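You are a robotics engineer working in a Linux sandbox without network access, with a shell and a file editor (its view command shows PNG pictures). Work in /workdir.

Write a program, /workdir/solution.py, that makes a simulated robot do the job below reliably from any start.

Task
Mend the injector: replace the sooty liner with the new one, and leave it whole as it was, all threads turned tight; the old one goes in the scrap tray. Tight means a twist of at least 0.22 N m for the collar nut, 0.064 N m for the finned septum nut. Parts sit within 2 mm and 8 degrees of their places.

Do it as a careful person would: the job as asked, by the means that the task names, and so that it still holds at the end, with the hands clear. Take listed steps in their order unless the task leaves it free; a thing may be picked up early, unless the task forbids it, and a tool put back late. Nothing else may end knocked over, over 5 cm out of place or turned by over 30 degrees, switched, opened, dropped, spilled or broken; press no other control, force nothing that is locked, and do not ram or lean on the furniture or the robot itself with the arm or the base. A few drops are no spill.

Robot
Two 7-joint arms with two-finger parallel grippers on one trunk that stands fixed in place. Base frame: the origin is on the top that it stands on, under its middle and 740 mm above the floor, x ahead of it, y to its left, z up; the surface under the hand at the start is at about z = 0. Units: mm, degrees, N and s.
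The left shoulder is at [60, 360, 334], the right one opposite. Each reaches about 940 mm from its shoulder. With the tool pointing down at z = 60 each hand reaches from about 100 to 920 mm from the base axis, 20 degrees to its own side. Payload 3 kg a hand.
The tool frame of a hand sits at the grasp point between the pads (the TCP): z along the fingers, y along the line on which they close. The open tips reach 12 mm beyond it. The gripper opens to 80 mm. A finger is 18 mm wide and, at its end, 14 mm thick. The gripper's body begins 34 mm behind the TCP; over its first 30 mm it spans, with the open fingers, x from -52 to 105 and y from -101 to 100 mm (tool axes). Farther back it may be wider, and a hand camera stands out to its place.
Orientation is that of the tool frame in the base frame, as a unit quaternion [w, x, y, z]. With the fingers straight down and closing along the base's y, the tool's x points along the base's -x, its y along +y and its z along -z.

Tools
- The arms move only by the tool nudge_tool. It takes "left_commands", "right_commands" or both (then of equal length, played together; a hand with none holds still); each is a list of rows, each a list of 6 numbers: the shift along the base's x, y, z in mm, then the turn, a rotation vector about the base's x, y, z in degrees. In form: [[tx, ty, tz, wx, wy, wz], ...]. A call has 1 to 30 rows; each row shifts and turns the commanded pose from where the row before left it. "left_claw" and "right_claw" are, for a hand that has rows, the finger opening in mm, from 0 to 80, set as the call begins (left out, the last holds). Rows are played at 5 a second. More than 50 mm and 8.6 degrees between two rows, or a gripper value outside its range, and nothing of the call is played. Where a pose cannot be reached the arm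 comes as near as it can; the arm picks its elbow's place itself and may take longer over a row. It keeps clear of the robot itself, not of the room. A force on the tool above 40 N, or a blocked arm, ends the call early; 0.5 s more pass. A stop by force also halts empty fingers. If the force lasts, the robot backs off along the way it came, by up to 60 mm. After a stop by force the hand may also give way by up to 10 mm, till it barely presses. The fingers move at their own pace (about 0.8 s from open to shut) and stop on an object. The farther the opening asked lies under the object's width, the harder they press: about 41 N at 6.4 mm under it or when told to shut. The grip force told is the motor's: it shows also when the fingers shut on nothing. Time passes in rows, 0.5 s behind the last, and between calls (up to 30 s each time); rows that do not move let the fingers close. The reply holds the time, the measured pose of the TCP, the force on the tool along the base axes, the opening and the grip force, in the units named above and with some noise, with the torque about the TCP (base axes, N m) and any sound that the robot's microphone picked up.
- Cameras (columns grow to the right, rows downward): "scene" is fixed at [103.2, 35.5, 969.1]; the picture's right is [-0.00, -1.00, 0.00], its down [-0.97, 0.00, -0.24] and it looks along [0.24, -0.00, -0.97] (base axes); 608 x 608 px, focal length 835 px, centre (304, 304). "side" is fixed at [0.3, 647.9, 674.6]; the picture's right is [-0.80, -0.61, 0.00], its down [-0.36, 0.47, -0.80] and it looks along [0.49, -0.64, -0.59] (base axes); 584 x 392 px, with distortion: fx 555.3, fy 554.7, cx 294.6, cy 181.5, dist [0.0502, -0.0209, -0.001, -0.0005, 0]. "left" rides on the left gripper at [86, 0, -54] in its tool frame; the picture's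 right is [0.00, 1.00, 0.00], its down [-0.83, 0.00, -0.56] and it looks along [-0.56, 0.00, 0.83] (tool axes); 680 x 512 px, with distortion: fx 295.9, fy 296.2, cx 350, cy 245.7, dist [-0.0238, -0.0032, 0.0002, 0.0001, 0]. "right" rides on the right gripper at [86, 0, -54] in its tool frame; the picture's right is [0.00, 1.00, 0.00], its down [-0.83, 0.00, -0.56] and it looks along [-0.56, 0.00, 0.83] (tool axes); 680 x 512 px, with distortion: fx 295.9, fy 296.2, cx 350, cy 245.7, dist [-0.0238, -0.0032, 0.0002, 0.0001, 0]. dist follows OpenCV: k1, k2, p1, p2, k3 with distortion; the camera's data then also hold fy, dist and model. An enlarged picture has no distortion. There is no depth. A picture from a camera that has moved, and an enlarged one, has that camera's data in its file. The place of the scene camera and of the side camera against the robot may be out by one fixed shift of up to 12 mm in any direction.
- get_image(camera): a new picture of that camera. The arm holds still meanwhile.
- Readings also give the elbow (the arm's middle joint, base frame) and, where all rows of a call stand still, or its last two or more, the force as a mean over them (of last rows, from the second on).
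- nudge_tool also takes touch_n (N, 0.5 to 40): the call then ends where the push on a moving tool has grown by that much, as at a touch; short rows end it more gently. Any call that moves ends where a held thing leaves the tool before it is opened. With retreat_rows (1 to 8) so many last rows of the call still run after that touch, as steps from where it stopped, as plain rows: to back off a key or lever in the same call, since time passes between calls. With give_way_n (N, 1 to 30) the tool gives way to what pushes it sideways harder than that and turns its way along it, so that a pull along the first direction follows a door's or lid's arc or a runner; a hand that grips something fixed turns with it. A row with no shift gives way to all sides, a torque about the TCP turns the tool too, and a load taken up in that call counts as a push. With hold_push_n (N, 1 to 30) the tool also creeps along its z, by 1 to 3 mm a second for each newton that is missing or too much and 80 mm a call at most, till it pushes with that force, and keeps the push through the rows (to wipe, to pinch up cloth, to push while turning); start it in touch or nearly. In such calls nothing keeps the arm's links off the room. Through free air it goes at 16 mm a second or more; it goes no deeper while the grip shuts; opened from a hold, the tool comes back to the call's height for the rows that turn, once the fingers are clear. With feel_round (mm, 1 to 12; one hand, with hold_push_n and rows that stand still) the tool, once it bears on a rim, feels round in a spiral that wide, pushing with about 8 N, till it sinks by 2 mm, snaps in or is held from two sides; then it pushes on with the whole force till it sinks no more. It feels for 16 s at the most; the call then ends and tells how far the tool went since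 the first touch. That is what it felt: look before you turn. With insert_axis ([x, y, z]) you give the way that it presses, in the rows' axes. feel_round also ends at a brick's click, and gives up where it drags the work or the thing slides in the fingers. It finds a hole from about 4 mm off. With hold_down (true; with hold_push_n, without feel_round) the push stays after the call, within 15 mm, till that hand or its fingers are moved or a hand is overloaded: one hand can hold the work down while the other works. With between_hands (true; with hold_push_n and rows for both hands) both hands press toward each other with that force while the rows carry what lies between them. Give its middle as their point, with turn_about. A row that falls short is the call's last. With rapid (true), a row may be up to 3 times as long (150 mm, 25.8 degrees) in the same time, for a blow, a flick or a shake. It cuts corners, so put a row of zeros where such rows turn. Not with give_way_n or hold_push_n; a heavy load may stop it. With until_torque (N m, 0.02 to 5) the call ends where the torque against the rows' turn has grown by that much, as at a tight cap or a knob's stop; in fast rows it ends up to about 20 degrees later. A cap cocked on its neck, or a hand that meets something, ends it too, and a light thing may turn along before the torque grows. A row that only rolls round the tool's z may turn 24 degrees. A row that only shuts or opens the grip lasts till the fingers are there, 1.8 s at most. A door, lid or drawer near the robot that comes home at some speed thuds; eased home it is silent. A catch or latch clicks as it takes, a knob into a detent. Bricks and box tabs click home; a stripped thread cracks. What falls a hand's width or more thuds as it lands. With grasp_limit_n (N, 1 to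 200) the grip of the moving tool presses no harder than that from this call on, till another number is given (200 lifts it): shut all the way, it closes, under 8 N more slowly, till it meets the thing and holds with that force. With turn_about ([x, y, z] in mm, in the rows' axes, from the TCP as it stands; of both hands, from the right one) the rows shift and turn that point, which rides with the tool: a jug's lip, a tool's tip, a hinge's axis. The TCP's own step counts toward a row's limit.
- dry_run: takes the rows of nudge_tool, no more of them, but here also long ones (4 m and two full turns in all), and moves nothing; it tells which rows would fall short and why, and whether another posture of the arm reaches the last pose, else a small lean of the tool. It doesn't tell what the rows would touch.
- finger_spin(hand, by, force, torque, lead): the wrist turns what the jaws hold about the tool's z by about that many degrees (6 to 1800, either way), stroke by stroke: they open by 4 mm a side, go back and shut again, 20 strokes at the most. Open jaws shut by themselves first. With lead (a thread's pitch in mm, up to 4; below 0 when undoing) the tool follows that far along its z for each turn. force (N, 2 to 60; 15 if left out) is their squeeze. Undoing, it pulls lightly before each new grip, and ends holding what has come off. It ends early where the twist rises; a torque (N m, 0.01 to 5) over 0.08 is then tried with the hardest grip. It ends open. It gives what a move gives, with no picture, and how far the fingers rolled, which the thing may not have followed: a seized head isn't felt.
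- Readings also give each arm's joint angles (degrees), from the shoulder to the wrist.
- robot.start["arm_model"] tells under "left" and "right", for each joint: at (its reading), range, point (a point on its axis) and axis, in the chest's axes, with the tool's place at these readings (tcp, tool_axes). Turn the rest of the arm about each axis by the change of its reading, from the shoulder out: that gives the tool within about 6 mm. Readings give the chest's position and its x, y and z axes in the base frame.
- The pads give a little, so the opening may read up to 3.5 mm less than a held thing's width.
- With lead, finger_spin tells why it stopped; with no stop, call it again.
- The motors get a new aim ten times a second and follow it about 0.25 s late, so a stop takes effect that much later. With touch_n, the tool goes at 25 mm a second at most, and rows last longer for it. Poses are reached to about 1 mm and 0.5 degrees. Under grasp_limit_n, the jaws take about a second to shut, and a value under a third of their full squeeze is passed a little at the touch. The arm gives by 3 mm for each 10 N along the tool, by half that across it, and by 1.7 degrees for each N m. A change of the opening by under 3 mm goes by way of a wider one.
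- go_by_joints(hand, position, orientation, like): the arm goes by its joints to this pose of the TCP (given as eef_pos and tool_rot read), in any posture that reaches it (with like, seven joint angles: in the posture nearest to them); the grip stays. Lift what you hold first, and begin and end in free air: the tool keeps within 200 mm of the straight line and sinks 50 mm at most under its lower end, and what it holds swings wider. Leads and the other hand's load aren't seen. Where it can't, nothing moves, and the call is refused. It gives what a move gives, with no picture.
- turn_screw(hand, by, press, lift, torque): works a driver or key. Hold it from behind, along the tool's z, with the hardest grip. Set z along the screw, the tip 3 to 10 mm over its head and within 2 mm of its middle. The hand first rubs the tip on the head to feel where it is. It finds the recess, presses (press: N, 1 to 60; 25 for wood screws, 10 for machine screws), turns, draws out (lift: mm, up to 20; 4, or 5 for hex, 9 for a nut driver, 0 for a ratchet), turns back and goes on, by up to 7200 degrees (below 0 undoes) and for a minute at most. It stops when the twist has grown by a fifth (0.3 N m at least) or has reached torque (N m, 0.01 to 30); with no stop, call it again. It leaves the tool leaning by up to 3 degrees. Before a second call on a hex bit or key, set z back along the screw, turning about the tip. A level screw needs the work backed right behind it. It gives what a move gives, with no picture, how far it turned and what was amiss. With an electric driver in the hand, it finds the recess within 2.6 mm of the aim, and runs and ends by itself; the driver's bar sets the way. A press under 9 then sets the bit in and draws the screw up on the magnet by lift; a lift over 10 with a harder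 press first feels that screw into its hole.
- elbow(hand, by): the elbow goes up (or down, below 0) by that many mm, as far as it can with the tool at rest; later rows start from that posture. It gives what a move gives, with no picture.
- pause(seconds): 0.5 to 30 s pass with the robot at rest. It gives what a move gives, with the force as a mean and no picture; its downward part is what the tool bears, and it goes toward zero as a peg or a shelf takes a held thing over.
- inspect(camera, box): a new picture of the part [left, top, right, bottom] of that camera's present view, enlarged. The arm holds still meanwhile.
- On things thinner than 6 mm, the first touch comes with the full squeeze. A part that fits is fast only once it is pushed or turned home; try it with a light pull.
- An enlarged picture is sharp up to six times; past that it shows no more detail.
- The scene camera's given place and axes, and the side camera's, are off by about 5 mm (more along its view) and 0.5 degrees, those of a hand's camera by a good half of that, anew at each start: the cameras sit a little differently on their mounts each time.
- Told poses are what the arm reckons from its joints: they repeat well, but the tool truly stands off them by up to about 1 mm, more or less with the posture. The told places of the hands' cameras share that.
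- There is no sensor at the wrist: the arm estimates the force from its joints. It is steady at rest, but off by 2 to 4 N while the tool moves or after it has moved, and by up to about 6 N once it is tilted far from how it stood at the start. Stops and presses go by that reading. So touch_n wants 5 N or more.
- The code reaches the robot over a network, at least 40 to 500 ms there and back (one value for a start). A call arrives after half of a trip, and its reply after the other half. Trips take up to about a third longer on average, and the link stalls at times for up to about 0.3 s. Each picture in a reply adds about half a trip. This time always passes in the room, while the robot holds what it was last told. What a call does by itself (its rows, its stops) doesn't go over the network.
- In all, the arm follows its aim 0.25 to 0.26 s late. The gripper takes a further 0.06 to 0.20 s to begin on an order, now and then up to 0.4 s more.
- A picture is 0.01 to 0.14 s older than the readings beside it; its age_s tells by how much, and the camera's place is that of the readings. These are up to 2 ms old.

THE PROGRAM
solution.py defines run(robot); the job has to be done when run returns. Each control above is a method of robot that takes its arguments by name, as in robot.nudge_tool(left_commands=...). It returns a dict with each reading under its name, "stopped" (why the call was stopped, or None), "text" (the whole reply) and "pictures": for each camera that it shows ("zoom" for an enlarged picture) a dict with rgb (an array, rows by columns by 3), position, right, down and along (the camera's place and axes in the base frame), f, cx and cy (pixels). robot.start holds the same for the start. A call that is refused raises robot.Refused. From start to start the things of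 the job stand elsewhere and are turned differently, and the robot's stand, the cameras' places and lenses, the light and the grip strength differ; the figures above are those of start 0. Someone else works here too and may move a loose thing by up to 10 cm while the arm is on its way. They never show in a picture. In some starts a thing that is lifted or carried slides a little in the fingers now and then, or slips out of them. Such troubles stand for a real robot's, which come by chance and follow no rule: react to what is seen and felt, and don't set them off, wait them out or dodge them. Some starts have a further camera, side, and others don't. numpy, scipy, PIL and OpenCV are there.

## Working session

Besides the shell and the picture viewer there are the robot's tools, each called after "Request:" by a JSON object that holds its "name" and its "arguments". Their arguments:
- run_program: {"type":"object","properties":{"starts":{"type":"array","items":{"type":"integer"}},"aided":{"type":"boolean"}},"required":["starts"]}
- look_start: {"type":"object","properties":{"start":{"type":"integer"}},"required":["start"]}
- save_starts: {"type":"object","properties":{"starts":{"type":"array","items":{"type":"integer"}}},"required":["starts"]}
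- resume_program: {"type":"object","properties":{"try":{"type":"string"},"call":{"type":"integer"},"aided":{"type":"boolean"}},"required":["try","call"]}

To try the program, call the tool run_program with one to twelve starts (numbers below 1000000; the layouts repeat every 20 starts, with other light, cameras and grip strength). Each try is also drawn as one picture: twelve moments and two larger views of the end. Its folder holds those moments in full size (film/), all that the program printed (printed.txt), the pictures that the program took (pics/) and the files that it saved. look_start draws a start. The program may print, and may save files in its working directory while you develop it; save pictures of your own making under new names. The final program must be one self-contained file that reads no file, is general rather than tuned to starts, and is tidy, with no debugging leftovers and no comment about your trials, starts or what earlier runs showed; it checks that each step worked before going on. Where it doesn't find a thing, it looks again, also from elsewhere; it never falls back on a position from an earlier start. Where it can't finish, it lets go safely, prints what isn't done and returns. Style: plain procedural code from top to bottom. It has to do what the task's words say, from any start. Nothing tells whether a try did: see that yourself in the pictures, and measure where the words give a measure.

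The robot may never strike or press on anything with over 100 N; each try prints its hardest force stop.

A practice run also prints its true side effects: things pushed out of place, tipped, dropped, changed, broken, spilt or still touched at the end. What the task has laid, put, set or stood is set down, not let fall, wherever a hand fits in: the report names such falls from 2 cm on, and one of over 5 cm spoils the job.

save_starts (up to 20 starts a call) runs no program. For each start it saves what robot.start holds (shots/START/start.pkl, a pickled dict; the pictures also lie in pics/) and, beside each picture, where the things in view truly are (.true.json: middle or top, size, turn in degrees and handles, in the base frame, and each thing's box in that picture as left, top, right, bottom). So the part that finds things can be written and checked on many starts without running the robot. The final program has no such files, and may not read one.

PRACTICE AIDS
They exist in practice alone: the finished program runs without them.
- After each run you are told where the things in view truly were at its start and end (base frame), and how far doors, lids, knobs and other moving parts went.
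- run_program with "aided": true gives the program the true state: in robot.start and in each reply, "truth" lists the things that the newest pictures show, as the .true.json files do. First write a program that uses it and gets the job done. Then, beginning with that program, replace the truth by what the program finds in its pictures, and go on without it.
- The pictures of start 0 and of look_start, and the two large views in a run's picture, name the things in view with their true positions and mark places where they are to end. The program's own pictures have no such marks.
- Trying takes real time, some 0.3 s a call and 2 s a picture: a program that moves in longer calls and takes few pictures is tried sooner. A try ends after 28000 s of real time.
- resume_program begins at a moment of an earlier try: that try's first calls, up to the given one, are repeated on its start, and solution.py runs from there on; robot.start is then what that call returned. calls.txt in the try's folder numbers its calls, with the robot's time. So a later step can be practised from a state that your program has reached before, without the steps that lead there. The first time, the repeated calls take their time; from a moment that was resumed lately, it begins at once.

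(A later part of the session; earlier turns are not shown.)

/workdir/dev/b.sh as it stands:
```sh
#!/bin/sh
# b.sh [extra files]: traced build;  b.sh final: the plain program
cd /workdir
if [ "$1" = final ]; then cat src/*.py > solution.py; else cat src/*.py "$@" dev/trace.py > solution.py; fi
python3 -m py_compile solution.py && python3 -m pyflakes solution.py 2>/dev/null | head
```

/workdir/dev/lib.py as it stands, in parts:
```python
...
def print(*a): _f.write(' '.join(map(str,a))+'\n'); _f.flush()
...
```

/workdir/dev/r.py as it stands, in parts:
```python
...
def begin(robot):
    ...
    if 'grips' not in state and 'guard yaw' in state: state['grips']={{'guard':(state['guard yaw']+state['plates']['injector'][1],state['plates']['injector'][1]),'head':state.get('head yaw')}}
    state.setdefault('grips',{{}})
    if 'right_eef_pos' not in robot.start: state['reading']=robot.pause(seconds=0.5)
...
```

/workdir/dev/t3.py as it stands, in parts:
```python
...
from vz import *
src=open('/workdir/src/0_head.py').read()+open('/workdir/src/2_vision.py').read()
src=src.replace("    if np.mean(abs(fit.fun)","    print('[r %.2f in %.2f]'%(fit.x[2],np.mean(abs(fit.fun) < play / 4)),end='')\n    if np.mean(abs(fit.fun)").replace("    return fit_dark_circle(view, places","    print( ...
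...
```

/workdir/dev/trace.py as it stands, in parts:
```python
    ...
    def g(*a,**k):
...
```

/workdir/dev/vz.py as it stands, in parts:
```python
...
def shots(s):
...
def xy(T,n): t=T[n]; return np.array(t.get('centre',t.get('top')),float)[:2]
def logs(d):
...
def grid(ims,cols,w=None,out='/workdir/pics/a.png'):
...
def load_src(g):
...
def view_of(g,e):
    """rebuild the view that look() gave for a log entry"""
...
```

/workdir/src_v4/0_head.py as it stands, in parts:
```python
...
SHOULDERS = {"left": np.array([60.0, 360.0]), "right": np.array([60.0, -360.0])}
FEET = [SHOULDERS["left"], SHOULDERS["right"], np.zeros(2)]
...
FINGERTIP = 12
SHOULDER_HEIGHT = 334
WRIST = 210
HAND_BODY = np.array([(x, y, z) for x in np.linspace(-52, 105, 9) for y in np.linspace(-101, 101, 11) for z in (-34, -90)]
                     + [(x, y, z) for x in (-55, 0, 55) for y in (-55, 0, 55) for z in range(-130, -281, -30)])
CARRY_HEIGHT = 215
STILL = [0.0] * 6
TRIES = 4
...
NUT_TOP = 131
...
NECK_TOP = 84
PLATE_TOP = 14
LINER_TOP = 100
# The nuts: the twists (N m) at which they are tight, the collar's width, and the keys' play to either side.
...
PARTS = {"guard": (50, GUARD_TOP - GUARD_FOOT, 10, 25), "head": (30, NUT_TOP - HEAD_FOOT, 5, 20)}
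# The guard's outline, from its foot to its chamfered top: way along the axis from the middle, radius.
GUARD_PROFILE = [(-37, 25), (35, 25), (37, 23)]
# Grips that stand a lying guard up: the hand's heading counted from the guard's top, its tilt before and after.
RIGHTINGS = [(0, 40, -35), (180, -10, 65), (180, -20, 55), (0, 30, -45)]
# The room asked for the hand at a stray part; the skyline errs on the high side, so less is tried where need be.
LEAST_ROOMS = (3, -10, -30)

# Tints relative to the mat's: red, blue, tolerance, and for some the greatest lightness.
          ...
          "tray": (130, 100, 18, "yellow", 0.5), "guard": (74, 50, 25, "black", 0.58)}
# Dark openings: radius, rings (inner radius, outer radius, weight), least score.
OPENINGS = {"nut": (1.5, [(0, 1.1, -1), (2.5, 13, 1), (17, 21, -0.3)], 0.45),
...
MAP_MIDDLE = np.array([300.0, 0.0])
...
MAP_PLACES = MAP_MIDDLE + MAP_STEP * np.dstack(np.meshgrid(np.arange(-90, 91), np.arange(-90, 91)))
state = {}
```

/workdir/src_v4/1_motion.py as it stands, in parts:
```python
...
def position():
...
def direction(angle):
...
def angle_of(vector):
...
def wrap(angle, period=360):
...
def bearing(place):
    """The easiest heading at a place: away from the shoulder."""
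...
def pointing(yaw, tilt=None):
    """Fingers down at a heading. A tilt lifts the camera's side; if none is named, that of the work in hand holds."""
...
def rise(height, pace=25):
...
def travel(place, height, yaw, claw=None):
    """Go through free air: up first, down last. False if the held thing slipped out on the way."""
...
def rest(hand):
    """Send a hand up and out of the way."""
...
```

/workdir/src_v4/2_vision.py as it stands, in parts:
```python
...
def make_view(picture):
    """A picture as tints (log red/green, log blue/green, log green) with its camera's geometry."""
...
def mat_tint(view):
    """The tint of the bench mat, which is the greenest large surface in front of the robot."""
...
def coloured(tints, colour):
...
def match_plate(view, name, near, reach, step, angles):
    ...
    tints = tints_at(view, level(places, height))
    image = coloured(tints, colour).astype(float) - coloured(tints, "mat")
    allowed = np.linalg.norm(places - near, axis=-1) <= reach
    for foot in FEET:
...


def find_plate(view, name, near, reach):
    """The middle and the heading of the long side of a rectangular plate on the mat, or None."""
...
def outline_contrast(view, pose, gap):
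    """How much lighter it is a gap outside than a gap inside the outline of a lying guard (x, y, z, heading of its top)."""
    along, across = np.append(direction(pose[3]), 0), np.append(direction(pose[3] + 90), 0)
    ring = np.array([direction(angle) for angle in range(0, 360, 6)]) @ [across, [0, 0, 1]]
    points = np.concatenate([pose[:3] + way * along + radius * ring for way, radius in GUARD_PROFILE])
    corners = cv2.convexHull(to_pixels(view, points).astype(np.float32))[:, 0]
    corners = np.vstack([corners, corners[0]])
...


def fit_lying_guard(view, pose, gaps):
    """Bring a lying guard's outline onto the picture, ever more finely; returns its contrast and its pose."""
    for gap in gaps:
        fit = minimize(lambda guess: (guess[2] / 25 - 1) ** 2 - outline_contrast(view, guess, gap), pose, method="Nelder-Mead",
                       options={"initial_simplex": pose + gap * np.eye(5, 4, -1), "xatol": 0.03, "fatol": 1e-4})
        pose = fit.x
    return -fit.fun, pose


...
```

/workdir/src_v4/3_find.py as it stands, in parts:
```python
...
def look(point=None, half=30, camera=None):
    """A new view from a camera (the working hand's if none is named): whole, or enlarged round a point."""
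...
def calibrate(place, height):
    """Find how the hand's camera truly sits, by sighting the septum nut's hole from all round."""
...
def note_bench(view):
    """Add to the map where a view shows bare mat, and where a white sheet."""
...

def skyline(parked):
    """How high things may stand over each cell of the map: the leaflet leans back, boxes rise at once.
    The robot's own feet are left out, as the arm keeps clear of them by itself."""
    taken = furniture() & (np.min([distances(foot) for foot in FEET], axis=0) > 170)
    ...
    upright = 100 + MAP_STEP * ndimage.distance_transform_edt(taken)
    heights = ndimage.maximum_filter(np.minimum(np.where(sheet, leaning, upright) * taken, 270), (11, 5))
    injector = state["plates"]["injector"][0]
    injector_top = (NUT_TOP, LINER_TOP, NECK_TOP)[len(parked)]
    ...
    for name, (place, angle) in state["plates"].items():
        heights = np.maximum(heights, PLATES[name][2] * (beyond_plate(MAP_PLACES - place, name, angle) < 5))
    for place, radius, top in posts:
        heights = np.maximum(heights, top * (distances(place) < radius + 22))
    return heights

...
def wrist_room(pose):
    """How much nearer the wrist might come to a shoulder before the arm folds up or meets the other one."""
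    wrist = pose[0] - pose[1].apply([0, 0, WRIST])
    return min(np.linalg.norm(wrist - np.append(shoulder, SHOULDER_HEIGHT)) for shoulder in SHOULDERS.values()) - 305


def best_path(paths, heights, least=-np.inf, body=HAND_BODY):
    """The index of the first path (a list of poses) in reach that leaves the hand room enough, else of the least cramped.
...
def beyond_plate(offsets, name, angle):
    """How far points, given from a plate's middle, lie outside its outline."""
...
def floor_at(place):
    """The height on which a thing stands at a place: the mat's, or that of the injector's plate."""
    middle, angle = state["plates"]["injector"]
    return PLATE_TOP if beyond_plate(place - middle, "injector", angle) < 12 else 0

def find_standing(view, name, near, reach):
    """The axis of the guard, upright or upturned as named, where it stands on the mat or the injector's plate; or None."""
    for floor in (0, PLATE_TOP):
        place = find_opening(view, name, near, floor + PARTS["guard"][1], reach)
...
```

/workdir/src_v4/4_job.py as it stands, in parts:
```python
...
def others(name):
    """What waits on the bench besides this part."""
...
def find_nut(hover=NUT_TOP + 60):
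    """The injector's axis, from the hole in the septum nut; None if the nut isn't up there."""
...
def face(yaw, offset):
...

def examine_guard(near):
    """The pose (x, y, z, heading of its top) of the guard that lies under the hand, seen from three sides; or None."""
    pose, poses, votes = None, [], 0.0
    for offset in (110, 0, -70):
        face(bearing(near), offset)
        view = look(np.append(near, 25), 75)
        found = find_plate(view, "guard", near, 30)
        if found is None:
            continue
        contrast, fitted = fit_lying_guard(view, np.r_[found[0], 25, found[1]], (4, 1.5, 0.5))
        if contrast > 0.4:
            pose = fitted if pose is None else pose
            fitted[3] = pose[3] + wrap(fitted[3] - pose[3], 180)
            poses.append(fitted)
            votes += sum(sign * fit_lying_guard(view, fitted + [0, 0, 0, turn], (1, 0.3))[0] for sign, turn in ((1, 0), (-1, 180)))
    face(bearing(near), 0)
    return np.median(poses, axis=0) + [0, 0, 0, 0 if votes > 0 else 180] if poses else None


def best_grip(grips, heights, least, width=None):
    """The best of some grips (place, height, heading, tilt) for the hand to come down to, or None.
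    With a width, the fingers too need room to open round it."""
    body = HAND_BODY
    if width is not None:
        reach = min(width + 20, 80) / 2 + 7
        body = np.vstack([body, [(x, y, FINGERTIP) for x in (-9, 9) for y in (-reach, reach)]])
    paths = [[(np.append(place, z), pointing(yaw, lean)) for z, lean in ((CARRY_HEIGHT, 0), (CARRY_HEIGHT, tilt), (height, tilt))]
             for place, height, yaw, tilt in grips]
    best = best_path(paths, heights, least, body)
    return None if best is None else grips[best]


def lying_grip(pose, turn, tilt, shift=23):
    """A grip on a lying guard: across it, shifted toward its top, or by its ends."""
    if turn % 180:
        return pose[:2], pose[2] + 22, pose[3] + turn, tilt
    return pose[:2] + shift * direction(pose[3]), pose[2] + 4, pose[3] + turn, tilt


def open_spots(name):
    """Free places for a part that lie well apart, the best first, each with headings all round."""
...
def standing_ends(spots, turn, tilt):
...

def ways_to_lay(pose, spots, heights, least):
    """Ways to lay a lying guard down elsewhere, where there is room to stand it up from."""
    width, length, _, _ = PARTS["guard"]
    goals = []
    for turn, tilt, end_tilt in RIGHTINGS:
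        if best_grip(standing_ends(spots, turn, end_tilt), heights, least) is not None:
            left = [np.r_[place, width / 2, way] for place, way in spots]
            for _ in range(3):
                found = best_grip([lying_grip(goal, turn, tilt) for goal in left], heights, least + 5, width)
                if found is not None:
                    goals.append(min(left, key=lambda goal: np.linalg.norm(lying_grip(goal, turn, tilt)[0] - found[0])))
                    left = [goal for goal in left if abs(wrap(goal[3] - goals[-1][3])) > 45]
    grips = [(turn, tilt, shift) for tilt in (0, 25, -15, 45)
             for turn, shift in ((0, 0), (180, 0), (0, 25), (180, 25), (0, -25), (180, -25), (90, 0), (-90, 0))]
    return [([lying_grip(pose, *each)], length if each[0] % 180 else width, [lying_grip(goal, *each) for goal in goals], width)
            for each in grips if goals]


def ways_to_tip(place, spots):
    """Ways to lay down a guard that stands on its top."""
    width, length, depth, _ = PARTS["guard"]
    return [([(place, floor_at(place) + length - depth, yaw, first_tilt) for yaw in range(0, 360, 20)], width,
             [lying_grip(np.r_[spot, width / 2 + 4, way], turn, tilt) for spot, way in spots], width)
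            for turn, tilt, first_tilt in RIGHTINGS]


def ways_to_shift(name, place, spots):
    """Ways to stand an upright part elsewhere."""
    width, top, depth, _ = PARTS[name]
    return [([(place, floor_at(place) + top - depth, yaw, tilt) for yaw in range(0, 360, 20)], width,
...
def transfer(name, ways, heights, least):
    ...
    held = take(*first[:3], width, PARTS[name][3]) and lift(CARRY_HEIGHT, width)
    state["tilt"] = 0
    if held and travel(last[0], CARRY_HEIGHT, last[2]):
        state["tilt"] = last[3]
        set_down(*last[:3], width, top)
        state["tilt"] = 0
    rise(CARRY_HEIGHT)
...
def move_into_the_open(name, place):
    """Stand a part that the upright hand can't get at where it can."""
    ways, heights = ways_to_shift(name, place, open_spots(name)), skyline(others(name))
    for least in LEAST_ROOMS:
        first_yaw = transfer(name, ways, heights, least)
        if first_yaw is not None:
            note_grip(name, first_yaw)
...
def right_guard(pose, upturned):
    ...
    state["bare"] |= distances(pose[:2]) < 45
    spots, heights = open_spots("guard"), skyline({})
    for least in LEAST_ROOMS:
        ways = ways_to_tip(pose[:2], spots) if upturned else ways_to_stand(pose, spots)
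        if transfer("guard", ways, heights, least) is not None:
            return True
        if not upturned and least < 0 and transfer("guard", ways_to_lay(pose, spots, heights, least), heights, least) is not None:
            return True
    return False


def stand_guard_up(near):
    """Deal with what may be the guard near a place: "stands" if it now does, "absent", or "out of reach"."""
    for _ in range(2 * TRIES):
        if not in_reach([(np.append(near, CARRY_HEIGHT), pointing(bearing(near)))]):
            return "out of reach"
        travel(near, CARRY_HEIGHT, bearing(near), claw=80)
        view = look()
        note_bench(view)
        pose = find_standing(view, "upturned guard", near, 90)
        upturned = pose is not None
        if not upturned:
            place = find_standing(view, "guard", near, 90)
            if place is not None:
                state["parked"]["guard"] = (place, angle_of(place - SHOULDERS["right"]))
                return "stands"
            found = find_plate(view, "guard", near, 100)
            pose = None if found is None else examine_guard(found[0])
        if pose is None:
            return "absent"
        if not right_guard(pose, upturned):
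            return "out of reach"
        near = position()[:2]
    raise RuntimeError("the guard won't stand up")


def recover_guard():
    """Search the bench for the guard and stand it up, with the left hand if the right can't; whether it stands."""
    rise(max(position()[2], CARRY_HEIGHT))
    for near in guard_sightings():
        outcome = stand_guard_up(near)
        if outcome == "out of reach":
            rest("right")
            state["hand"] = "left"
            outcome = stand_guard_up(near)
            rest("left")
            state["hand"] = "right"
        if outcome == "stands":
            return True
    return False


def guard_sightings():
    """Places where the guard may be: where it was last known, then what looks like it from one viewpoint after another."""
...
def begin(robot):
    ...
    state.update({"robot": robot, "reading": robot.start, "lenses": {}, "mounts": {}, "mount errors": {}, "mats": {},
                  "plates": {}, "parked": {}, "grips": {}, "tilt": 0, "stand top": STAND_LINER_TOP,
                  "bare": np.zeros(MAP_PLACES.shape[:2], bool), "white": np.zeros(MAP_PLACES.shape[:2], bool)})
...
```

```bash
cd /workdir && python3 - <<'EOF'
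import re
def sub(f,a,b,n=1):
    s=open(f).read(); assert s.count(a)>=1,(f,a); 
    if n==1: assert s.count(a)==1,(f,a,s.count(a))
    open(f,'w').write(s.replace(a,b))
H='src/0_head.py'
sub(H,'''HAND_BODY = np.array([(x, y, z) for x in np.linspace(-52, 105, 9) for y in np.linspace(-101, 101, 11) for z in (-34, -90)]
                     + [(x, y, z) for x in (-55, 0, 55) for y in (-55, 0, 55) for z in range(-130, -281, -30)])
''','''# Points on the hand, in its own axes: the bar that carries the fingers, the camera's spine across it, and the wrist.
HAND_BODY = np.array([(x, y, z) for x in (-26, -9, 9, 26) for y in range(-104, 105, 13) for z in (-34, -67, -100)]
                     + [(x, y, z) for x in range(-52, 105, 13) for y in (-18, 0, 18) for z in (-40, -70, -100)]
                     + [(x, y, z) for x in (-55, 0, 55) for y in (-55, 0, 55) for z in range(-130, -281, -30)])
''')
sub(H,'PLATE_TOP = 14\n','')
sub(H,'''# The guard's outline, from its foot to its chamfered top: way along the axis from the middle, radius.
GUARD_PROFILE = [(-37, 25), (35, 25), (37, 23)]
''','''# Rings round the guard's axis, which runs along x from its foot to its chamfered top.
GUARD_RINGS = np.array([(way, radius * np.cos(angle), radius * np.sin(angle))
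                        for way, radius in ((-37, 25), (35, 25), (37, 23)) for angle in np.radians(range(0, 360, 6))])
''')
sub(H,'''# The room asked for the hand at a stray part; the skyline errs on the high side, so less is tried where need be.
LEAST_ROOMS = (3, -10, -30)
''','''# The room asked for the hand at a stray part, beside and above other things: ample first, then less and less.
ROOMS = [(22, 3), (14, 0), (8, -3)]
''')
sub(H,'''# Dark openings''','''PLATE_TOPS = {"injector": 14, "stand": 10, "tray": 22}
# Dark openings''')
V='src/2_vision.py'
sub(V,'''    image = coloured(tints, colour).astype(float) - coloured(tints, "mat")
''','''    grounds = ("mat", "navy", "yellow") if name == "guard" else ("mat",)
    image = coloured(tints, colour).astype(float) - np.any([coloured(tints, ground) for ground in grounds], axis=0)
''')
sub(V,'''    """How much lighter it is a gap outside than a gap inside the outline of a lying guard (x, y, z, heading of its top)."""
    along, across = np.append(direction(pose[3]), 0), np.append(direction(pose[3] + 90), 0)
    ring = np.array([direction(angle) for angle in range(0, 360, 6)]) @ [across, [0, 0, 1]]
    points = np.concatenate([pose[:3] + way * along + radius * ring for way, radius in GUARD_PROFILE])
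''','''    """How much lighter it is a gap outside than a gap inside the outline of a lying guard.
    Its pose is x, y, z of its middle, and the heading and the rise of the way to its top."""
    points = pose[:3] + Rotation.from_euler("ZY", [pose[3], -pose[4]], degrees=True).apply(GUARD_RINGS)
''')
sub(V,'''def fit_lying_guard(view, pose, gaps):
    """Bring a lying guard's outline onto the picture, ever more finely; returns its contrast and its pose."""
    for gap in gaps:
        fit = minimize(lambda guess: (guess[2] / 25 - 1) ** 2 - outline_contrast(view, guess, gap), pose, method="Nelder-Mead",
                       options={"initial_simplex": pose + gap * np.eye(5, 4, -1), "xatol": 0.03, "fatol": 1e-4})
        pose = fit.x
    return -fit.fun, pose
''','''def fit_lying_guard(views, guesses, gaps):
    """Bring a lying guard's outline onto the pictures, ever more finely; the contrast and the pose from the best guess."""
    fits = []
    for pose in guesses:
        for gap in gaps:
            fit = minimize(lambda guess: -np.mean([outline_contrast(view, guess, gap) for view in views]), pose,
                           method="Nelder-Mead", options={"initial_simplex": pose + gap * np.eye(6, 5, -1) * [1, 1, 1, 2, 2],
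                                                          "xatol": 0.05, "fatol": 1e-4})
            pose = fit.x
        fits.append(fit)
    best = min(fits, key=lambda fit: fit.fun)
    return -best.fun, best.x


def lying_guard(views, near):
    """The pose of the guard where it lies flat or leans on something near a place, or None."""
    sightings = [found for found in (find_plate(view, "guard", near, 35) for view in views) if found is not None]
    if not sightings:
        return None
    middle = np.mean([place for place, _ in sightings], axis=0)
    guesses = [np.r_[middle, 25 + abs(slope) / 2, angle, slope] for _, angle in sightings for slope in (0, 25, -25)]
    _, pose = fit_lying_guard(views, guesses, (5, 2))
    contrast, pose = fit_lying_guard(views, [pose, pose * [1, 1, 1, 1, -1] + [0, 0, 0, 180, 0]], (1, 0.4))
    return pose if contrast > 0.35 else None
''')
F='src/3_find.py'
sub(F,'''def skyline(parked):
    """How high things may stand over each cell of the map: the leaflet leans back, boxes rise at once.
    The robot's own feet are left out, as the arm keeps clear of them by itself."""''','''def skyline(parked, margin=22):
    """How high things may stand within a margin of each cell of the map: the leaflet leans back, boxes rise at once.
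    The robot's own feet are left out, as the arm keeps clear of them by itself."""''')
sub(F,'''    heights = ndimage.maximum_filter(np.minimum(np.where(sheet, leaning, upright) * taken, 270), (11, 5))
''','''    spread = (2 * (margin // 4) + 1, 2 * (margin // 10) + 1)
    heights = ndimage.maximum_filter(np.minimum(np.where(sheet, leaning, upright) * taken, 270), spread)
''')
sub(F,'PLATES[name][2] * (beyond_plate(MAP_PLACES - place, name, angle) < 5))','PLATE_TOPS[name] * (beyond_plate(MAP_PLACES - place, name, angle) < margin / 3))')
sub(F,'radius + 22))','radius + margin))')
sub(F,'''    """How much nearer the wrist might come to a shoulder before the arm folds up or meets the other one."""
    wrist = pose[0] - pose[1].apply([0, 0, WRIST])
    return min(np.linalg.norm(wrist - np.append(shoulder, SHOULDER_HEIGHT)) for shoulder in SHOULDERS.values()) - 305
''','''    """How far the wrist is from where the arm folds up, is stretched or meets the other one.
    These bounds are soft, so what goes beyond them counts for little."""
    wrist = pose[0] - pose[1].apply([0, 0, WRIST])
    spans = {hand: np.linalg.norm(wrist - np.append(shoulder, SHOULDER_HEIGHT)) for hand, shoulder in SHOULDERS.items()}
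    room = min(min(spans.values()) - 305, 750 - spans[state["hand"]])
    return max(room, room / 10)
''')
sub(F,'return PLATE_TOP if','return PLATE_TOPS["injector"] if')
sub(F,'for floor in (0, PLATE_TOP):','for floor in (0, PLATE_TOPS["injector"]):')
EOF
cat > dev/t12.py <<'EOF'
import sys,time,re; sys.path.insert(0,'/workdir/dev')
from vz import *
load_src(globals())
for d in sorted(glob.glob('/workdir/runs/0[23][09]_start5*')):
    if len(sys.argv)>1 and d[-3:] not in sys.argv[1:]: continue
    txt=open(d+'/log.txt').read(); L=logs(d)
    ms=list(re.finditer(r'> examine_guard \[(.*?)\](.*?)< examine_guard = \[(.*?)\]',txt,re.S))[:2]
    cases=[(np.array(eval(m[1])),[int(i) for i in re.findall(r'pic(\d+)',m[2])],m[3]) for m in ms]
    if d.endswith('537'): cases=[(np.array([269.,103]),[14,15,16],'lean')]
    for near,ix,old in cases:
        if len(ix)!=3: continue
        vs=[view_of(globals(),L[i]) for i in ix]; t0=time.time()
        p=lying_guard(vs,near); t=time.time()-t0
        if p is None: print(d[-12:],None,old); continue
        a=fit_lying_guard(vs,[p],(1,.4))[0]; b=fit_lying_guard(vs,[p*[1,1,1,1,-1]+[0,0,0,180,0]],(1,.4))[0]
        print(d[-12:],np.round(p,1),'old',old,'%.3f %.3f  %.1fs'%(a,b,t))
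EOF
python3 dev/t12.py
```

```text
029_start501 [320.6  58.1  33.7 185.2  13.3] old 318.75, 58.11, 27.92, 5.42 0.746 0.669  3.5s
029_start503 [156.3  73.3  25.  176.6   0.6] old 156.59, 73.33, 25.24, 176.47 0.736 0.711  4.1s
029_start503 [179.8  61.   24.4 180.1   0.4] old 180.35, 60.81, 24.86, 179.89 0.730 0.675  4.2s
029_start504 [ 2.471e+02 -3.360e+01  2.530e+01  2.051e+02 -2.000e-01] old 247.44, -33.31, 25.65, 205.16 0.696 0.677  4.4s
029_start507 [349.2 214.4  30.6 182.6   8.5] old 351.43, 214.84, 26.45, 2.18 0.602 0.549  4.9s
029_start507 [242.1  18.4  24.7   0.8  -1.1] old 241.91, 18.37, 25.92, 0.57 0.623 0.570  3.9s
029_start512 [182.1 -12.4  25.7 173.5  -0.3] old 182.11, -12.32, 25.33, 173.5 0.772 0.694  4.6s
029_start513 [ 3.771e+02 -1.611e+02  2.580e+01  2.838e+02 -2.000e-01] old 377.45, -160.84, 26.28, 283.96 0.746 0.677  4.6s
029_start513 [384.5 249.4  25.7 209.7  -0.4] old 384.65, 249.85, 26.71, 209.72 0.736 0.682  3.8s
029_start515 [ 1.809e+02 -3.190e+01  2.510e+01  1.710e+02  1.000e-01] old 181.0, -31.9, 25.45, 170.89 0.784 0.717  4.8s
030_start526 [255.7 -46.5  26.5 164.8   0.4] old 255.84, -46.42, 25.59, 164.78 0.717 0.693  2.9s
030_start526 [199.8 -42.5  26.7 299.4   4.1] old 199.28, -41.39, 25.66, 300.36 0.517 0.485  2.8s
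030_start528 [4.841e+02 1.080e+02 2.610e+01 2.240e+02 3.000e-01] old 484.41, 108.49, 26.56, 223.98 0.761 0.712  3.1s
030_start529 [386.6 198.4  26.5  68.8   0.6] old 387.04, 198.48, 25.07, 428.82 0.720 0.633  4.5s
030_start529 None 389.72, 197.69, 23.52, 68.66
030_start531 [302.2 -92.1  23.7 147.7   1. ] old 302.27, -92.22, 24.42, 327.61 0.637 0.632  3.1s
030_start531 [3.456e+02 2.118e+02 2.460e+01 5.960e+01 2.000e-01] old 345.41, 211.93, 26.12, 59.56 0.754 0.733  2.3s
030_start533 [297.2 -68.6  26.7 344.6   0.6] old 297.08, -68.21, 24.55, 344.8 0.686 0.574  4.2s
030_start533 [368.4 259.8  25.7  88.8   0.4] old 368.22, 259.96, 25.38, 268.9 0.732 0.639  3.3s
030_start534 [ 3.269e+02 -2.960e+01  2.570e+01  3.062e+02 -2.000e-01] old 326.79, -29.15, 25.26, 306.2 0.715 0.617  2.8s
030_start537 [269.4 103.7  41.5 159.9 -39.8] old lean 0.529 0.478  1.1s
030_start539 [290.6 -26.5  31.9 160.2 -10.5] old 288.36, -26.74, 27.38, 517.51 0.648 0.593  3.3s
```

```bash
cd /workdir && cat > /tmp/t.py <<'EOF'
import sys,time,re; sys.path.insert(0,'/workdir/dev')
from vz import *
load_src(globals())
L=logs('/workdir/runs/030_start529')
for ix in ([22,23,24],[31,32,33]):
    vs=[view_of(globals(),L[i]) for i in ix]; near=np.array([388,198.])
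    print([find_plate(v,'guard',near,35) for v in vs])
    c,p=fit_lying_guard(vs,[np.r_[near,25,69,0]],(5,2)); print(c,p); print(fit_lying_guard(vs,[p],(1,.4)),fit_lying_guard(vs,[p*[1,1,1,1,-1]+[0,0,0,180,0]],(1,.4)))
# false positives of the guard plate in wide views without a guard lying
for s in range(20):
    st,T=shots(s); state['bare']=np.zeros((181,181),bool); out=[]
    for cam in ('scene','side'):
        if cam in st['pictures']:
            v=make_view(st['pictures'][cam]); v['tint']-=mat_tint(v); sc=match_plate(v,'guard',MAP_MIDDLE,600,4,range(0,180,6)); out.append((cam,round(float(sc[0]),2),np.round(sc[1]-xy(T,'injector base')).tolist()))
    print(s,out)
EOF
python3 /tmp/t.py
```

```text
[(array([383., 197.]), 69.0), (array([394., 198.]), 69.0), (array([389., 191.]), 69.0)]
0.6176063418388367 [388.78294579 197.11492929  33.95636137  68.45676856  -4.74595337]
(np.float64(0.23924900591373444), array([388.09685663, 198.29343394,  34.2191759 ,  68.04292715,
        -4.20135414])) (np.float64(0.2185550183057785), array([387.59763831, 197.24312084,  35.55107742, 249.75072469,
         5.26287658]))
[(array([386., 204.]), 69.0), (array([394., 196.]), 68.0), (array([388., 187.]), 69.0)]
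0.6440005898475647 [388.32669367 197.77134382  32.32618444  72.43490883  12.10515691]
(np.float64(0.3455272614955902), array([389.36103551, 197.42125561,  32.93806847,  72.65948161,
        13.96496601])) (np.float64(0.34168991446495056), array([389.01683755, 196.93455606,  33.56252723, 252.65357391,
       -13.72234593]))
0 [('scene', 0.52, [27.0, 1.0]), ('side', 0.59, [35.0, -43.0])]
1 [('scene', 0.46, [8.0, -16.0]), ('side', 0.6, [8.0, -28.0])]
2 [('scene', 0.47, [4.0, -2.0]), ('side', 0.66, [36.0, 366.0])]
3 [('scene', 0.53, [-6.0, 3.0]), ('side', 0.49, [54.0, 107.0])]
4 [('scene', 0.49, [18.0, -3.0]), ('side', 0.58, [18.0, 41.0])]
5 [('scene', 0.52, [8.0, -10.0]), ('side', 0.33, [496.0, 66.0])]
6 [('scene', 0.51, [8.0, -2.0]), ('side', 0.54, [-4.0, 50.0])]
7 [('scene', 0.51, [25.0, 1.0]), ('side', 0.62, [-291.0, 37.0])]
8 [('scene', 0.44, [272.0, -41.0]), ('side', 0.54, [-280.0, 135.0])]
9 [('scene', 0.5, [4.0, 0.0]), ('side', 0.58, [12.0, -48.0])]
10 [('scene', 0.5, [11.0, 1.0]), ('side', 0.58, [-13.0, 1.0])]
11 [('scene', 0.54, [-206.0, 154.0]), ('side', 0.55, [14.0, -14.0])]
12 [('scene', 0.45, [-21.0, 8.0]), ('side', 0.57, [19.0, -92.0])]
13 [('scene', 0.59, [-318.0, 88.0]), ('side', 0.5, [-10.0, 36.0])]
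14 [('scene', 0.58, [-304.0, -179.0]), ('side', 0.47, [-52.0, 5.0])]
15 [('scene', 0.54, [25.0, 6.0]), ('side', 0.57, [25.0, 42.0])]
16 [('scene', 0.48, [39.0, -454.0]), ('side', 0.41, [167.0, 330.0])]
17 [('scene', 0.49, [22.0, -4.0]), ('side', 0.31, [426.0, -284.0])]
18 [('scene', 0.43, [0.0, 10.0]), ('side', 0.53, [-4.0, 70.0])]
19 [('scene', 0.47, [0.0, -450.0]), ('side', 0.47, [48.0, 110.0])]
```

```bash
cd /workdir && python3 - <<'EOF'
def sub(f,a,b,n=1):
    s=open(f).read(); assert s.count(a)>=1,(f,a)
    if n==1: assert s.count(a)==1,(f,a,s.count(a))
    open(f,'w').write(s.replace(a,b))
def between(f,a,b,new):
    s=open(f).read(); i=s.index(a); j=s.index(b,i); open(f,'w').write(s[:i]+new+s[j:])
J='src/4_job.py'
sub('src/2_vision.py','return pose if contrast > 0.35 else None','return pose if contrast > 0.35 and 20 < pose[2] < 60 else None')
between(J,'def examine_guard','def open_spots','''def examine_guard(near):
    """The pose of the guard that lies under the hand, seen from three sides; or None."""
    views = []
    for offset in (110, -70, 20):
        face(bearing(near), offset)
        views.append(look(np.append(near, 25), 75))
    return lying_guard(views, near)


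def best_grip(grips, heights, least, width=None):
    """The best of some grips (place, height, heading, tilt) for the hand to come down to, or None.
    With a width, the fingers too need room to open round it, and a grip that has failed before isn't taken."""
    body = HAND_BODY
    if width is not None:
        gap = min(width + 20, 80) / 2
        finger = [(gap, FINGERTIP), (gap + 14, FINGERTIP), (gap + 27, -25)]
        body = np.vstack([body, [(x, side * y, z) for x in (-9, 9) for side in (-1, 1) for y, z in finger]])
        grips = [each for each in grips if not any(alike(each, failed) for failed in state["failed grips"])]
    paths = [[(np.append(place, z), pointing(yaw, lean))
              for z, lean in ((CARRY_HEIGHT, 0), (CARRY_HEIGHT, tilt), (height, tilt))] for place, height, yaw, tilt in grips]
    best = best_path(paths, heights, least, body)
    return None if best is None else grips[best]


def alike(one, other):
    return np.linalg.norm(one[0] - other[0]) < 15 and abs(wrap(one[2] - other[2])) < 15 and abs(one[3] - other[3]) < 15


def lying_grip(pose, turn, tilt, shift=23):
    """A grip on a lying guard, with heading and tilt counted from its axis: by its ends, or across it toward its top."""
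    if turn % 180:
        return pose[:2], pose[2] + 22, pose[3] + turn, tilt
    ahead, above = shift * direction(pose[4])
    return pose[:2] + ahead * direction(pose[3]), pose[2] + above + 4, pose[3] + turn, tilt + (pose[4] if turn else -pose[4])


''')
between(J,'def ways_to_lay','def ways_to_shift','''def ways_to_lay(pose, spots, heights, least):
    """Ways to lay a lying guard down elsewhere, where there is room to stand it up from."""
    width, length, _, _ = PARTS["guard"]
    goals = []
    for turn, tilt, end_tilt in RIGHTINGS:
        if best_grip(standing_ends(spots, turn, end_tilt), heights, least) is not None:
            left = [np.r_[place, width / 2, way, 0] for place, way in spots]
            for _ in range(3):
                found = best_grip([lying_grip(goal, turn, tilt) for goal in left], heights, least + 2, width)
                if found is not None:
                    goals.append(min(left, key=lambda goal: np.linalg.norm(lying_grip(goal, turn, tilt)[0] - found[0])))
                    left = [goal for goal in left if abs(wrap(goal[3] - goals[-1][3])) > 45]
    grips = [(turn, 0, shift) for shift in (0, 23, -23) for turn in (0, 180)]
    for tilt in (0, 20, -20, 40, -40, 55):
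        grips += [(turn, tilt, side * np.sign(tilt) * 23) for turn, side in ((0, 1), (180, -1)) if tilt]
        grips += [(turn, tilt, 0) for turn in (90, -90) if abs(pose[4]) < 8]
    return [([lying_grip(pose, *each)], length if each[0] % 180 else width, [lying_grip(goal, *each) for goal in goals], width)
            for each in grips if goals]


def ways_to_tip(place, spots):
    """Ways to lay down a guard that stands on its top."""
    width, length, depth, _ = PARTS["guard"]
    return [([(place, floor_at(place) + length - depth, yaw, first_tilt) for yaw in range(0, 360, 20)], width,
             [lying_grip(np.r_[spot, width / 2 + 4, way, 0], turn, tilt) for spot, way in spots], width)
            for turn, tilt, first_tilt in RIGHTINGS]


''')
sub(J,'''    state["tilt"] = 0
    if held and travel(last[0], CARRY_HEIGHT, last[2]):
''','''    state["tilt"] = 0
    if not held:
        state["failed grips"].append(first)
    elif travel(last[0], CARRY_HEIGHT, last[2]):
''')
sub(J,'''    ways, heights = ways_to_shift(name, place, open_spots(name)), skyline(others(name))
    for least in LEAST_ROOMS:
        first_yaw = transfer(name, ways, heights, least)
''','''    ways = ways_to_shift(name, place, open_spots(name))
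    for margin, least in ROOMS:
        first_yaw = transfer(name, ways, skyline(others(name), margin), least)
''')
sub(J,'''    spots, heights = open_spots("guard"), skyline({})
    for least in LEAST_ROOMS:
        ways = ways_to_tip(pose[:2], spots) if upturned else ways_to_stand(pose, spots)
        if transfer("guard", ways, heights, least) is not None:
            return True
        if not upturned and least < 0 and transfer("guard", ways_to_lay(pose, spots, heights, least), heights, least) is not None:
            return True
''','''    spots = open_spots("guard")
    ways = ways_to_tip(pose[:2], spots) if upturned else ways_to_stand(pose, spots)
    for margin, least in ROOMS:
        heights = skyline({}, margin)
        if transfer("guard", ways, heights, least) is not None:
            return True
        if not upturned and least <= 0:
            if transfer("guard", ways_to_lay(pose, spots, heights, least), heights, least) is not None:
                return True
''')
between(J,'def stand_guard_up','def guard_sightings','''def stand_guard_up(near):
    """Deal with what may be the guard near a place. Returns how that ended ("stands", "absent", "out of reach") and where."""
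    for _ in range(2 * TRIES):
        if not in_reach([(np.append(near, CARRY_HEIGHT), pointing(bearing(near)))]):
            return "out of reach", near
        travel(near, CARRY_HEIGHT, bearing(near), claw=80)
        view = look()
        note_bench(view)
        pose = find_standing(view, "upturned guard", near, 90)
        upturned = pose is not None
        if not upturned:
            place = find_standing(view, "guard", near, 90)
            if place is not None:
                return "stands", place
            found = find_plate(view, "guard", near, 100)
            pose = None if found is None else examine_guard(found[0])
        if pose is None:
            return "absent", near
        if not right_guard(pose, upturned):
            return "out of reach", pose[:2]
        near = position()[:2]
    raise RuntimeError("the guard won't stand up")


def with_left_hand(near):
    """Let the left hand try to stand the guard up while the right one waits."""
    rest("right")
    state["hand"] = "left"
    if "left" not in state["mount errors"]:
        axis = find_nut(NUT_TOP + 85)
        if axis is None:
            raise RuntimeError("can't find the septum nut")
        calibrate(axis, NUT_TOP)
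    outcome = stand_guard_up(near)
    rest("left")
    state["hand"] = "right"
    return outcome


def recover_guard():
    """Search the bench for the guard and stand it up; whether it stands."""
    rise(max(position()[2], CARRY_HEIGHT))
    for near in guard_sightings():
        outcome, place = stand_guard_up(near)
        if outcome == "out of reach":
            outcome, place = with_left_hand(place)
        if outcome == "stands":
            state["parked"]["guard"] = (place, bearing(place))
            return True
    return False


''')
sub(J,'"grips": {}, "tilt": 0,','"grips": {}, "failed grips": [], "tilt": 0,')
EOF
sed -i "s/state.setdefault('grips',{{}})/state.setdefault('grips',{{}}); state.setdefault('failed grips',[])/" dev/r.py
cat > dev/t13.py <<'EOF'
# coverage of first grips over random lying poses (geometry only)
import sys,time; sys.path.insert(0,'/workdir/dev')
from vz import *
load_src(globals())
def in_reach(ps):
    return all(-115<wrap(angle_of(R.apply([-1,0,0]))-bearing(p[:2])-45)+45<205 for p,R in ps)
rng=np.random.default_rng(0); tot=np.zeros(5); ims=[]
def C(p): return tuple(map(int,((p-MAP_PLACES[0,0])/5*2)))
for s in range(20):
    st,T=shots(s); state['bare']=np.zeros((181,181),bool); v=make_view(st['pictures']['scene']); v['tint']-=mat_tint(v)
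    state.update({'hand':'right','parked':{},'failed grips':[],'plates':{n:find_plate(v,n,MAP_MIDDLE,450) for n in ('injector','stand','tray')},'stand top':86.5,'tilt':0,"white": np.zeros(MAP_PLACES.shape[:2], bool)})
    note_bench(v); state['first seen']=[p for p,_ in state['plates'].values()]
    inj=state['plates']['injector'][0]; H=[skyline({},m) for m,_ in ROOMS]; h0=skyline({},0); cnt=np.zeros(5)
    im=cv2.resize(np.dstack([H[2]*.9]*3).astype(np.uint8),None,fx=2,fy=2,interpolation=cv2.INTER_NEAREST)
    n=0
    while n<40:
        p=inj+rng.uniform(70,200)*direction(rng.uniform(0,360)); a=rng.uniform(0,360)
        pts=np.array([p+u*direction(a)+w*direction(a+90) for u in(-37,0,37) for w in (-15,15)])
        c=np.rint((pts-MAP_PLACES[0,0])/5).astype(int)
        if h0[c[:,1],c[:,0]].max()>0 or min(np.linalg.norm(p-f) for f in FEET)<130: continue
        n+=1; pose=np.r_[p,25,a,0]
        grips=[(turn,0,shift) for shift in (0,23,-23) for turn in (0,180)]
        for tilt in (0,20,-20,40,-40,55):
            grips+=[(turn,tilt,side*np.sign(tilt)*23) for turn,side in ((0,1),(180,-1)) if tilt]+[(turn,tilt,0) for turn in (90,-90)]
        res=4
        for hand in ('right','left'):
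            state['hand']=hand
            for k,(m,l) in enumerate(ROOMS):
                if res==4 and any(best_grip([lying_grip(pose,*g)],H[k],l,74 if g[0]%180 else 50) for g in grips): res=k if hand=='right' else 3
        state['hand']='right'; cnt[res]+=1
        cv2.line(im,C(p-30*direction(a)),C(p+30*direction(a)),[(0,255,0),(200,255,0),(255,160,0),(0,200,255),(255,0,0)][res],2)
    print(s,cnt); tot+=cnt; ims.append(im[::-1,::-1].transpose(1,0,2))
print(tot/tot.sum()); grid(ims,5,362)
EOF
dev/b.sh; time python3 dev/t13.py
```

```text
0 [28.  2.  7.  0.  3.]
1 [21.  3.  6.  1.  9.]
2 [27.  2.  5.  0.  6.]
3 [26.  5.  6.  2.  1.]
4 [36.  2.  2.  0.  0.]
5 [27.  5.  3.  0.  5.]
6 [15.  2. 11.  0. 12.]
7 [17.  2.  9.  0. 12.]
8 [24.  0.  5.  1. 10.]
9 [22.  5.  4.  2.  7.]
10 [25.  2.  6.  0.  7.]
11 [23.  2.  5.  1.  9.]
12 [24.  1.  7.  0.  8.]
13 [19.  0. 10.  0. 11.]
14 [28.  1.  1.  1.  9.]
15 [23.  4.  5.  0.  8.]
16 [ 6.  2.  7.  1. 24.]
17 [29.  2.  6.  1.  2.]
18 [26.  0.  0.  0. 14.]
19 [26.  6.  4.  1.  3.]
[0.59    0.06    0.13625 0.01375 0.2    ]
real	0m38.006s
user	0m37.895s
sys	0m0.208s
```

View /workdir/pics/a.png

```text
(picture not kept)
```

```bash
cd /workdir && sed -i 's|return max(room, room / 10)|return max(room, room / 35)|' src/3_find.py && python3 dev/t13.py | tail -21 && cat > /tmp/cmp.py <<'EOF'
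import subprocess
print(subprocess.run('python3 dev/t4.py',shell=True,capture_output=True,text=True).stdout)
EOF
python3 dev/t4.py
```

```text
0 [28.  2.  8.  0.  2.]
1 [21.  3. 16.  0.  0.]
2 [27.  2. 11.  0.  0.]
3 [26.  5.  8.  1.  0.]
4 [36.  2.  2.  0.  0.]
5 [27.  5.  8.  0.  0.]
6 [15.  2. 22.  0.  1.]
7 [17.  2. 19.  0.  2.]
8 [24.  0. 15.  1.  0.]
9 [22.  5. 13.  0.  0.]
10 [25.  2. 12.  0.  1.]
11 [23.  2. 14.  0.  1.]
12 [24.  1. 10.  0.  5.]
13 [19.  0. 19.  0.  2.]
14 [28.  1.  8.  1.  2.]
15 [23.  4. 11.  0.  2.]
16 [ 6.  2. 29.  0.  3.]
17 [29.  2.  8.  1.  0.]
18 [26.  0. 13.  0.  1.]
19 [26.  6.  4.  1.  3.]
[0.59    0.06    0.3125  0.00625 0.03125]
0 [(635, [280.0, 130.0], 41), (479, [470.0, -10.0], -10)] lay room 47 (88, 0, 66, 5) 1.4
1 [(585, [360.0, 50.0], 54), (387, [210.0, 160.0], 74)] lay room 47 (64, 0, 23, 5) 1.6
2 [(451, [380.0, 30.0], 26), (276, [390.0, 160.0], 33)] lay room 47 (66, 0, 28, 5) 1.6
3 [(406, [210.0, 70.0], 46), (268, [330.0, 200.0], 39)] lay room 47 (36, 0, 7, 5) 0.7
4 [(474, [230.0, -20.0], 38), (314, [420.0, 120.0], 28)] lay room 32 (42, 0, 47, 30) 1.1
5 [(720, [420.0, -10.0], 69), (588, [230.0, 10.0], 90)] lay room 47 (28, 0, 59, 5) 1.2
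6 [(238, [320.0, 0.0], 4), (163, [300.0, 180.0], 16)] lay room 32 (35, 0, 38, 30) 0.7
7 [(444, [420.0, 230.0], 9), (395, [420.0, 50.0], -1)] lay room 47 (102, 0, 51, 5) 0.8
8 [(714, [410.0, 130.0], 54), (534, [440.0, 20.0], 120)] lay room 47 (127, 0, 31, 5) 1.5
9 [(454, [430.0, 70.0], 24), (351, [430.0, 210.0], 32)] lay room 47 (124, 0, 48, 5) 1.0
10 [(474, [400.0, 140.0], 6), (371, [200.0, 30.0], 70)] lay room 47 (87, 0, 38, 5) 0.7
11 [(531, [340.0, -70.0], 21), (343, [360.0, 80.0], 31)] lay room 25 (38, -20, 52, 40) 0.9
12 [(242, [220.0, 0.0], 16), (113, [420.0, -100.0], 11)] lay room 29 (19, 0, 76, 40) 0.6
13 [(240, [320.0, -30.0], 27), (77, [330.0, 120.0], 36)] lay room 32 (16, 0, 50, 40) 0.7
14 [(381, [320.0, -10.0], 78), (213, [380.0, 110.0], 31)] lay room 47 (28, 0, 63, 5) 0.8
15 [(464, [220.0, -10.0], 15), (325, [410.0, 60.0], 25)] lay room 25 (21, -20, 71, 40) 0.8
16 [(80, [250.0, 190.0], 21), (41, [250.0, -60.0], 8)] lay room 32 (39, 20, 36, 30) 0.5
17 [(538, [420.0, 170.0], 6), (459, [230.0, 130.0], 96)] lay room 47 (88, 0, 35, 5) 0.8
18 [(700, [330.0, 100.0], 60), (568, [310.0, -10.0], 104)] lay room 47 (82, 0, 72, 5) 0.9
19 [(640, [260.0, 50.0], 39), (460, [430.0, 170.0], 30)] lay room 47 (84, 0, 27, 5) 0.8
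```

```bash
cd /workdir; dev/b.sh
```

```text
(no output)
```

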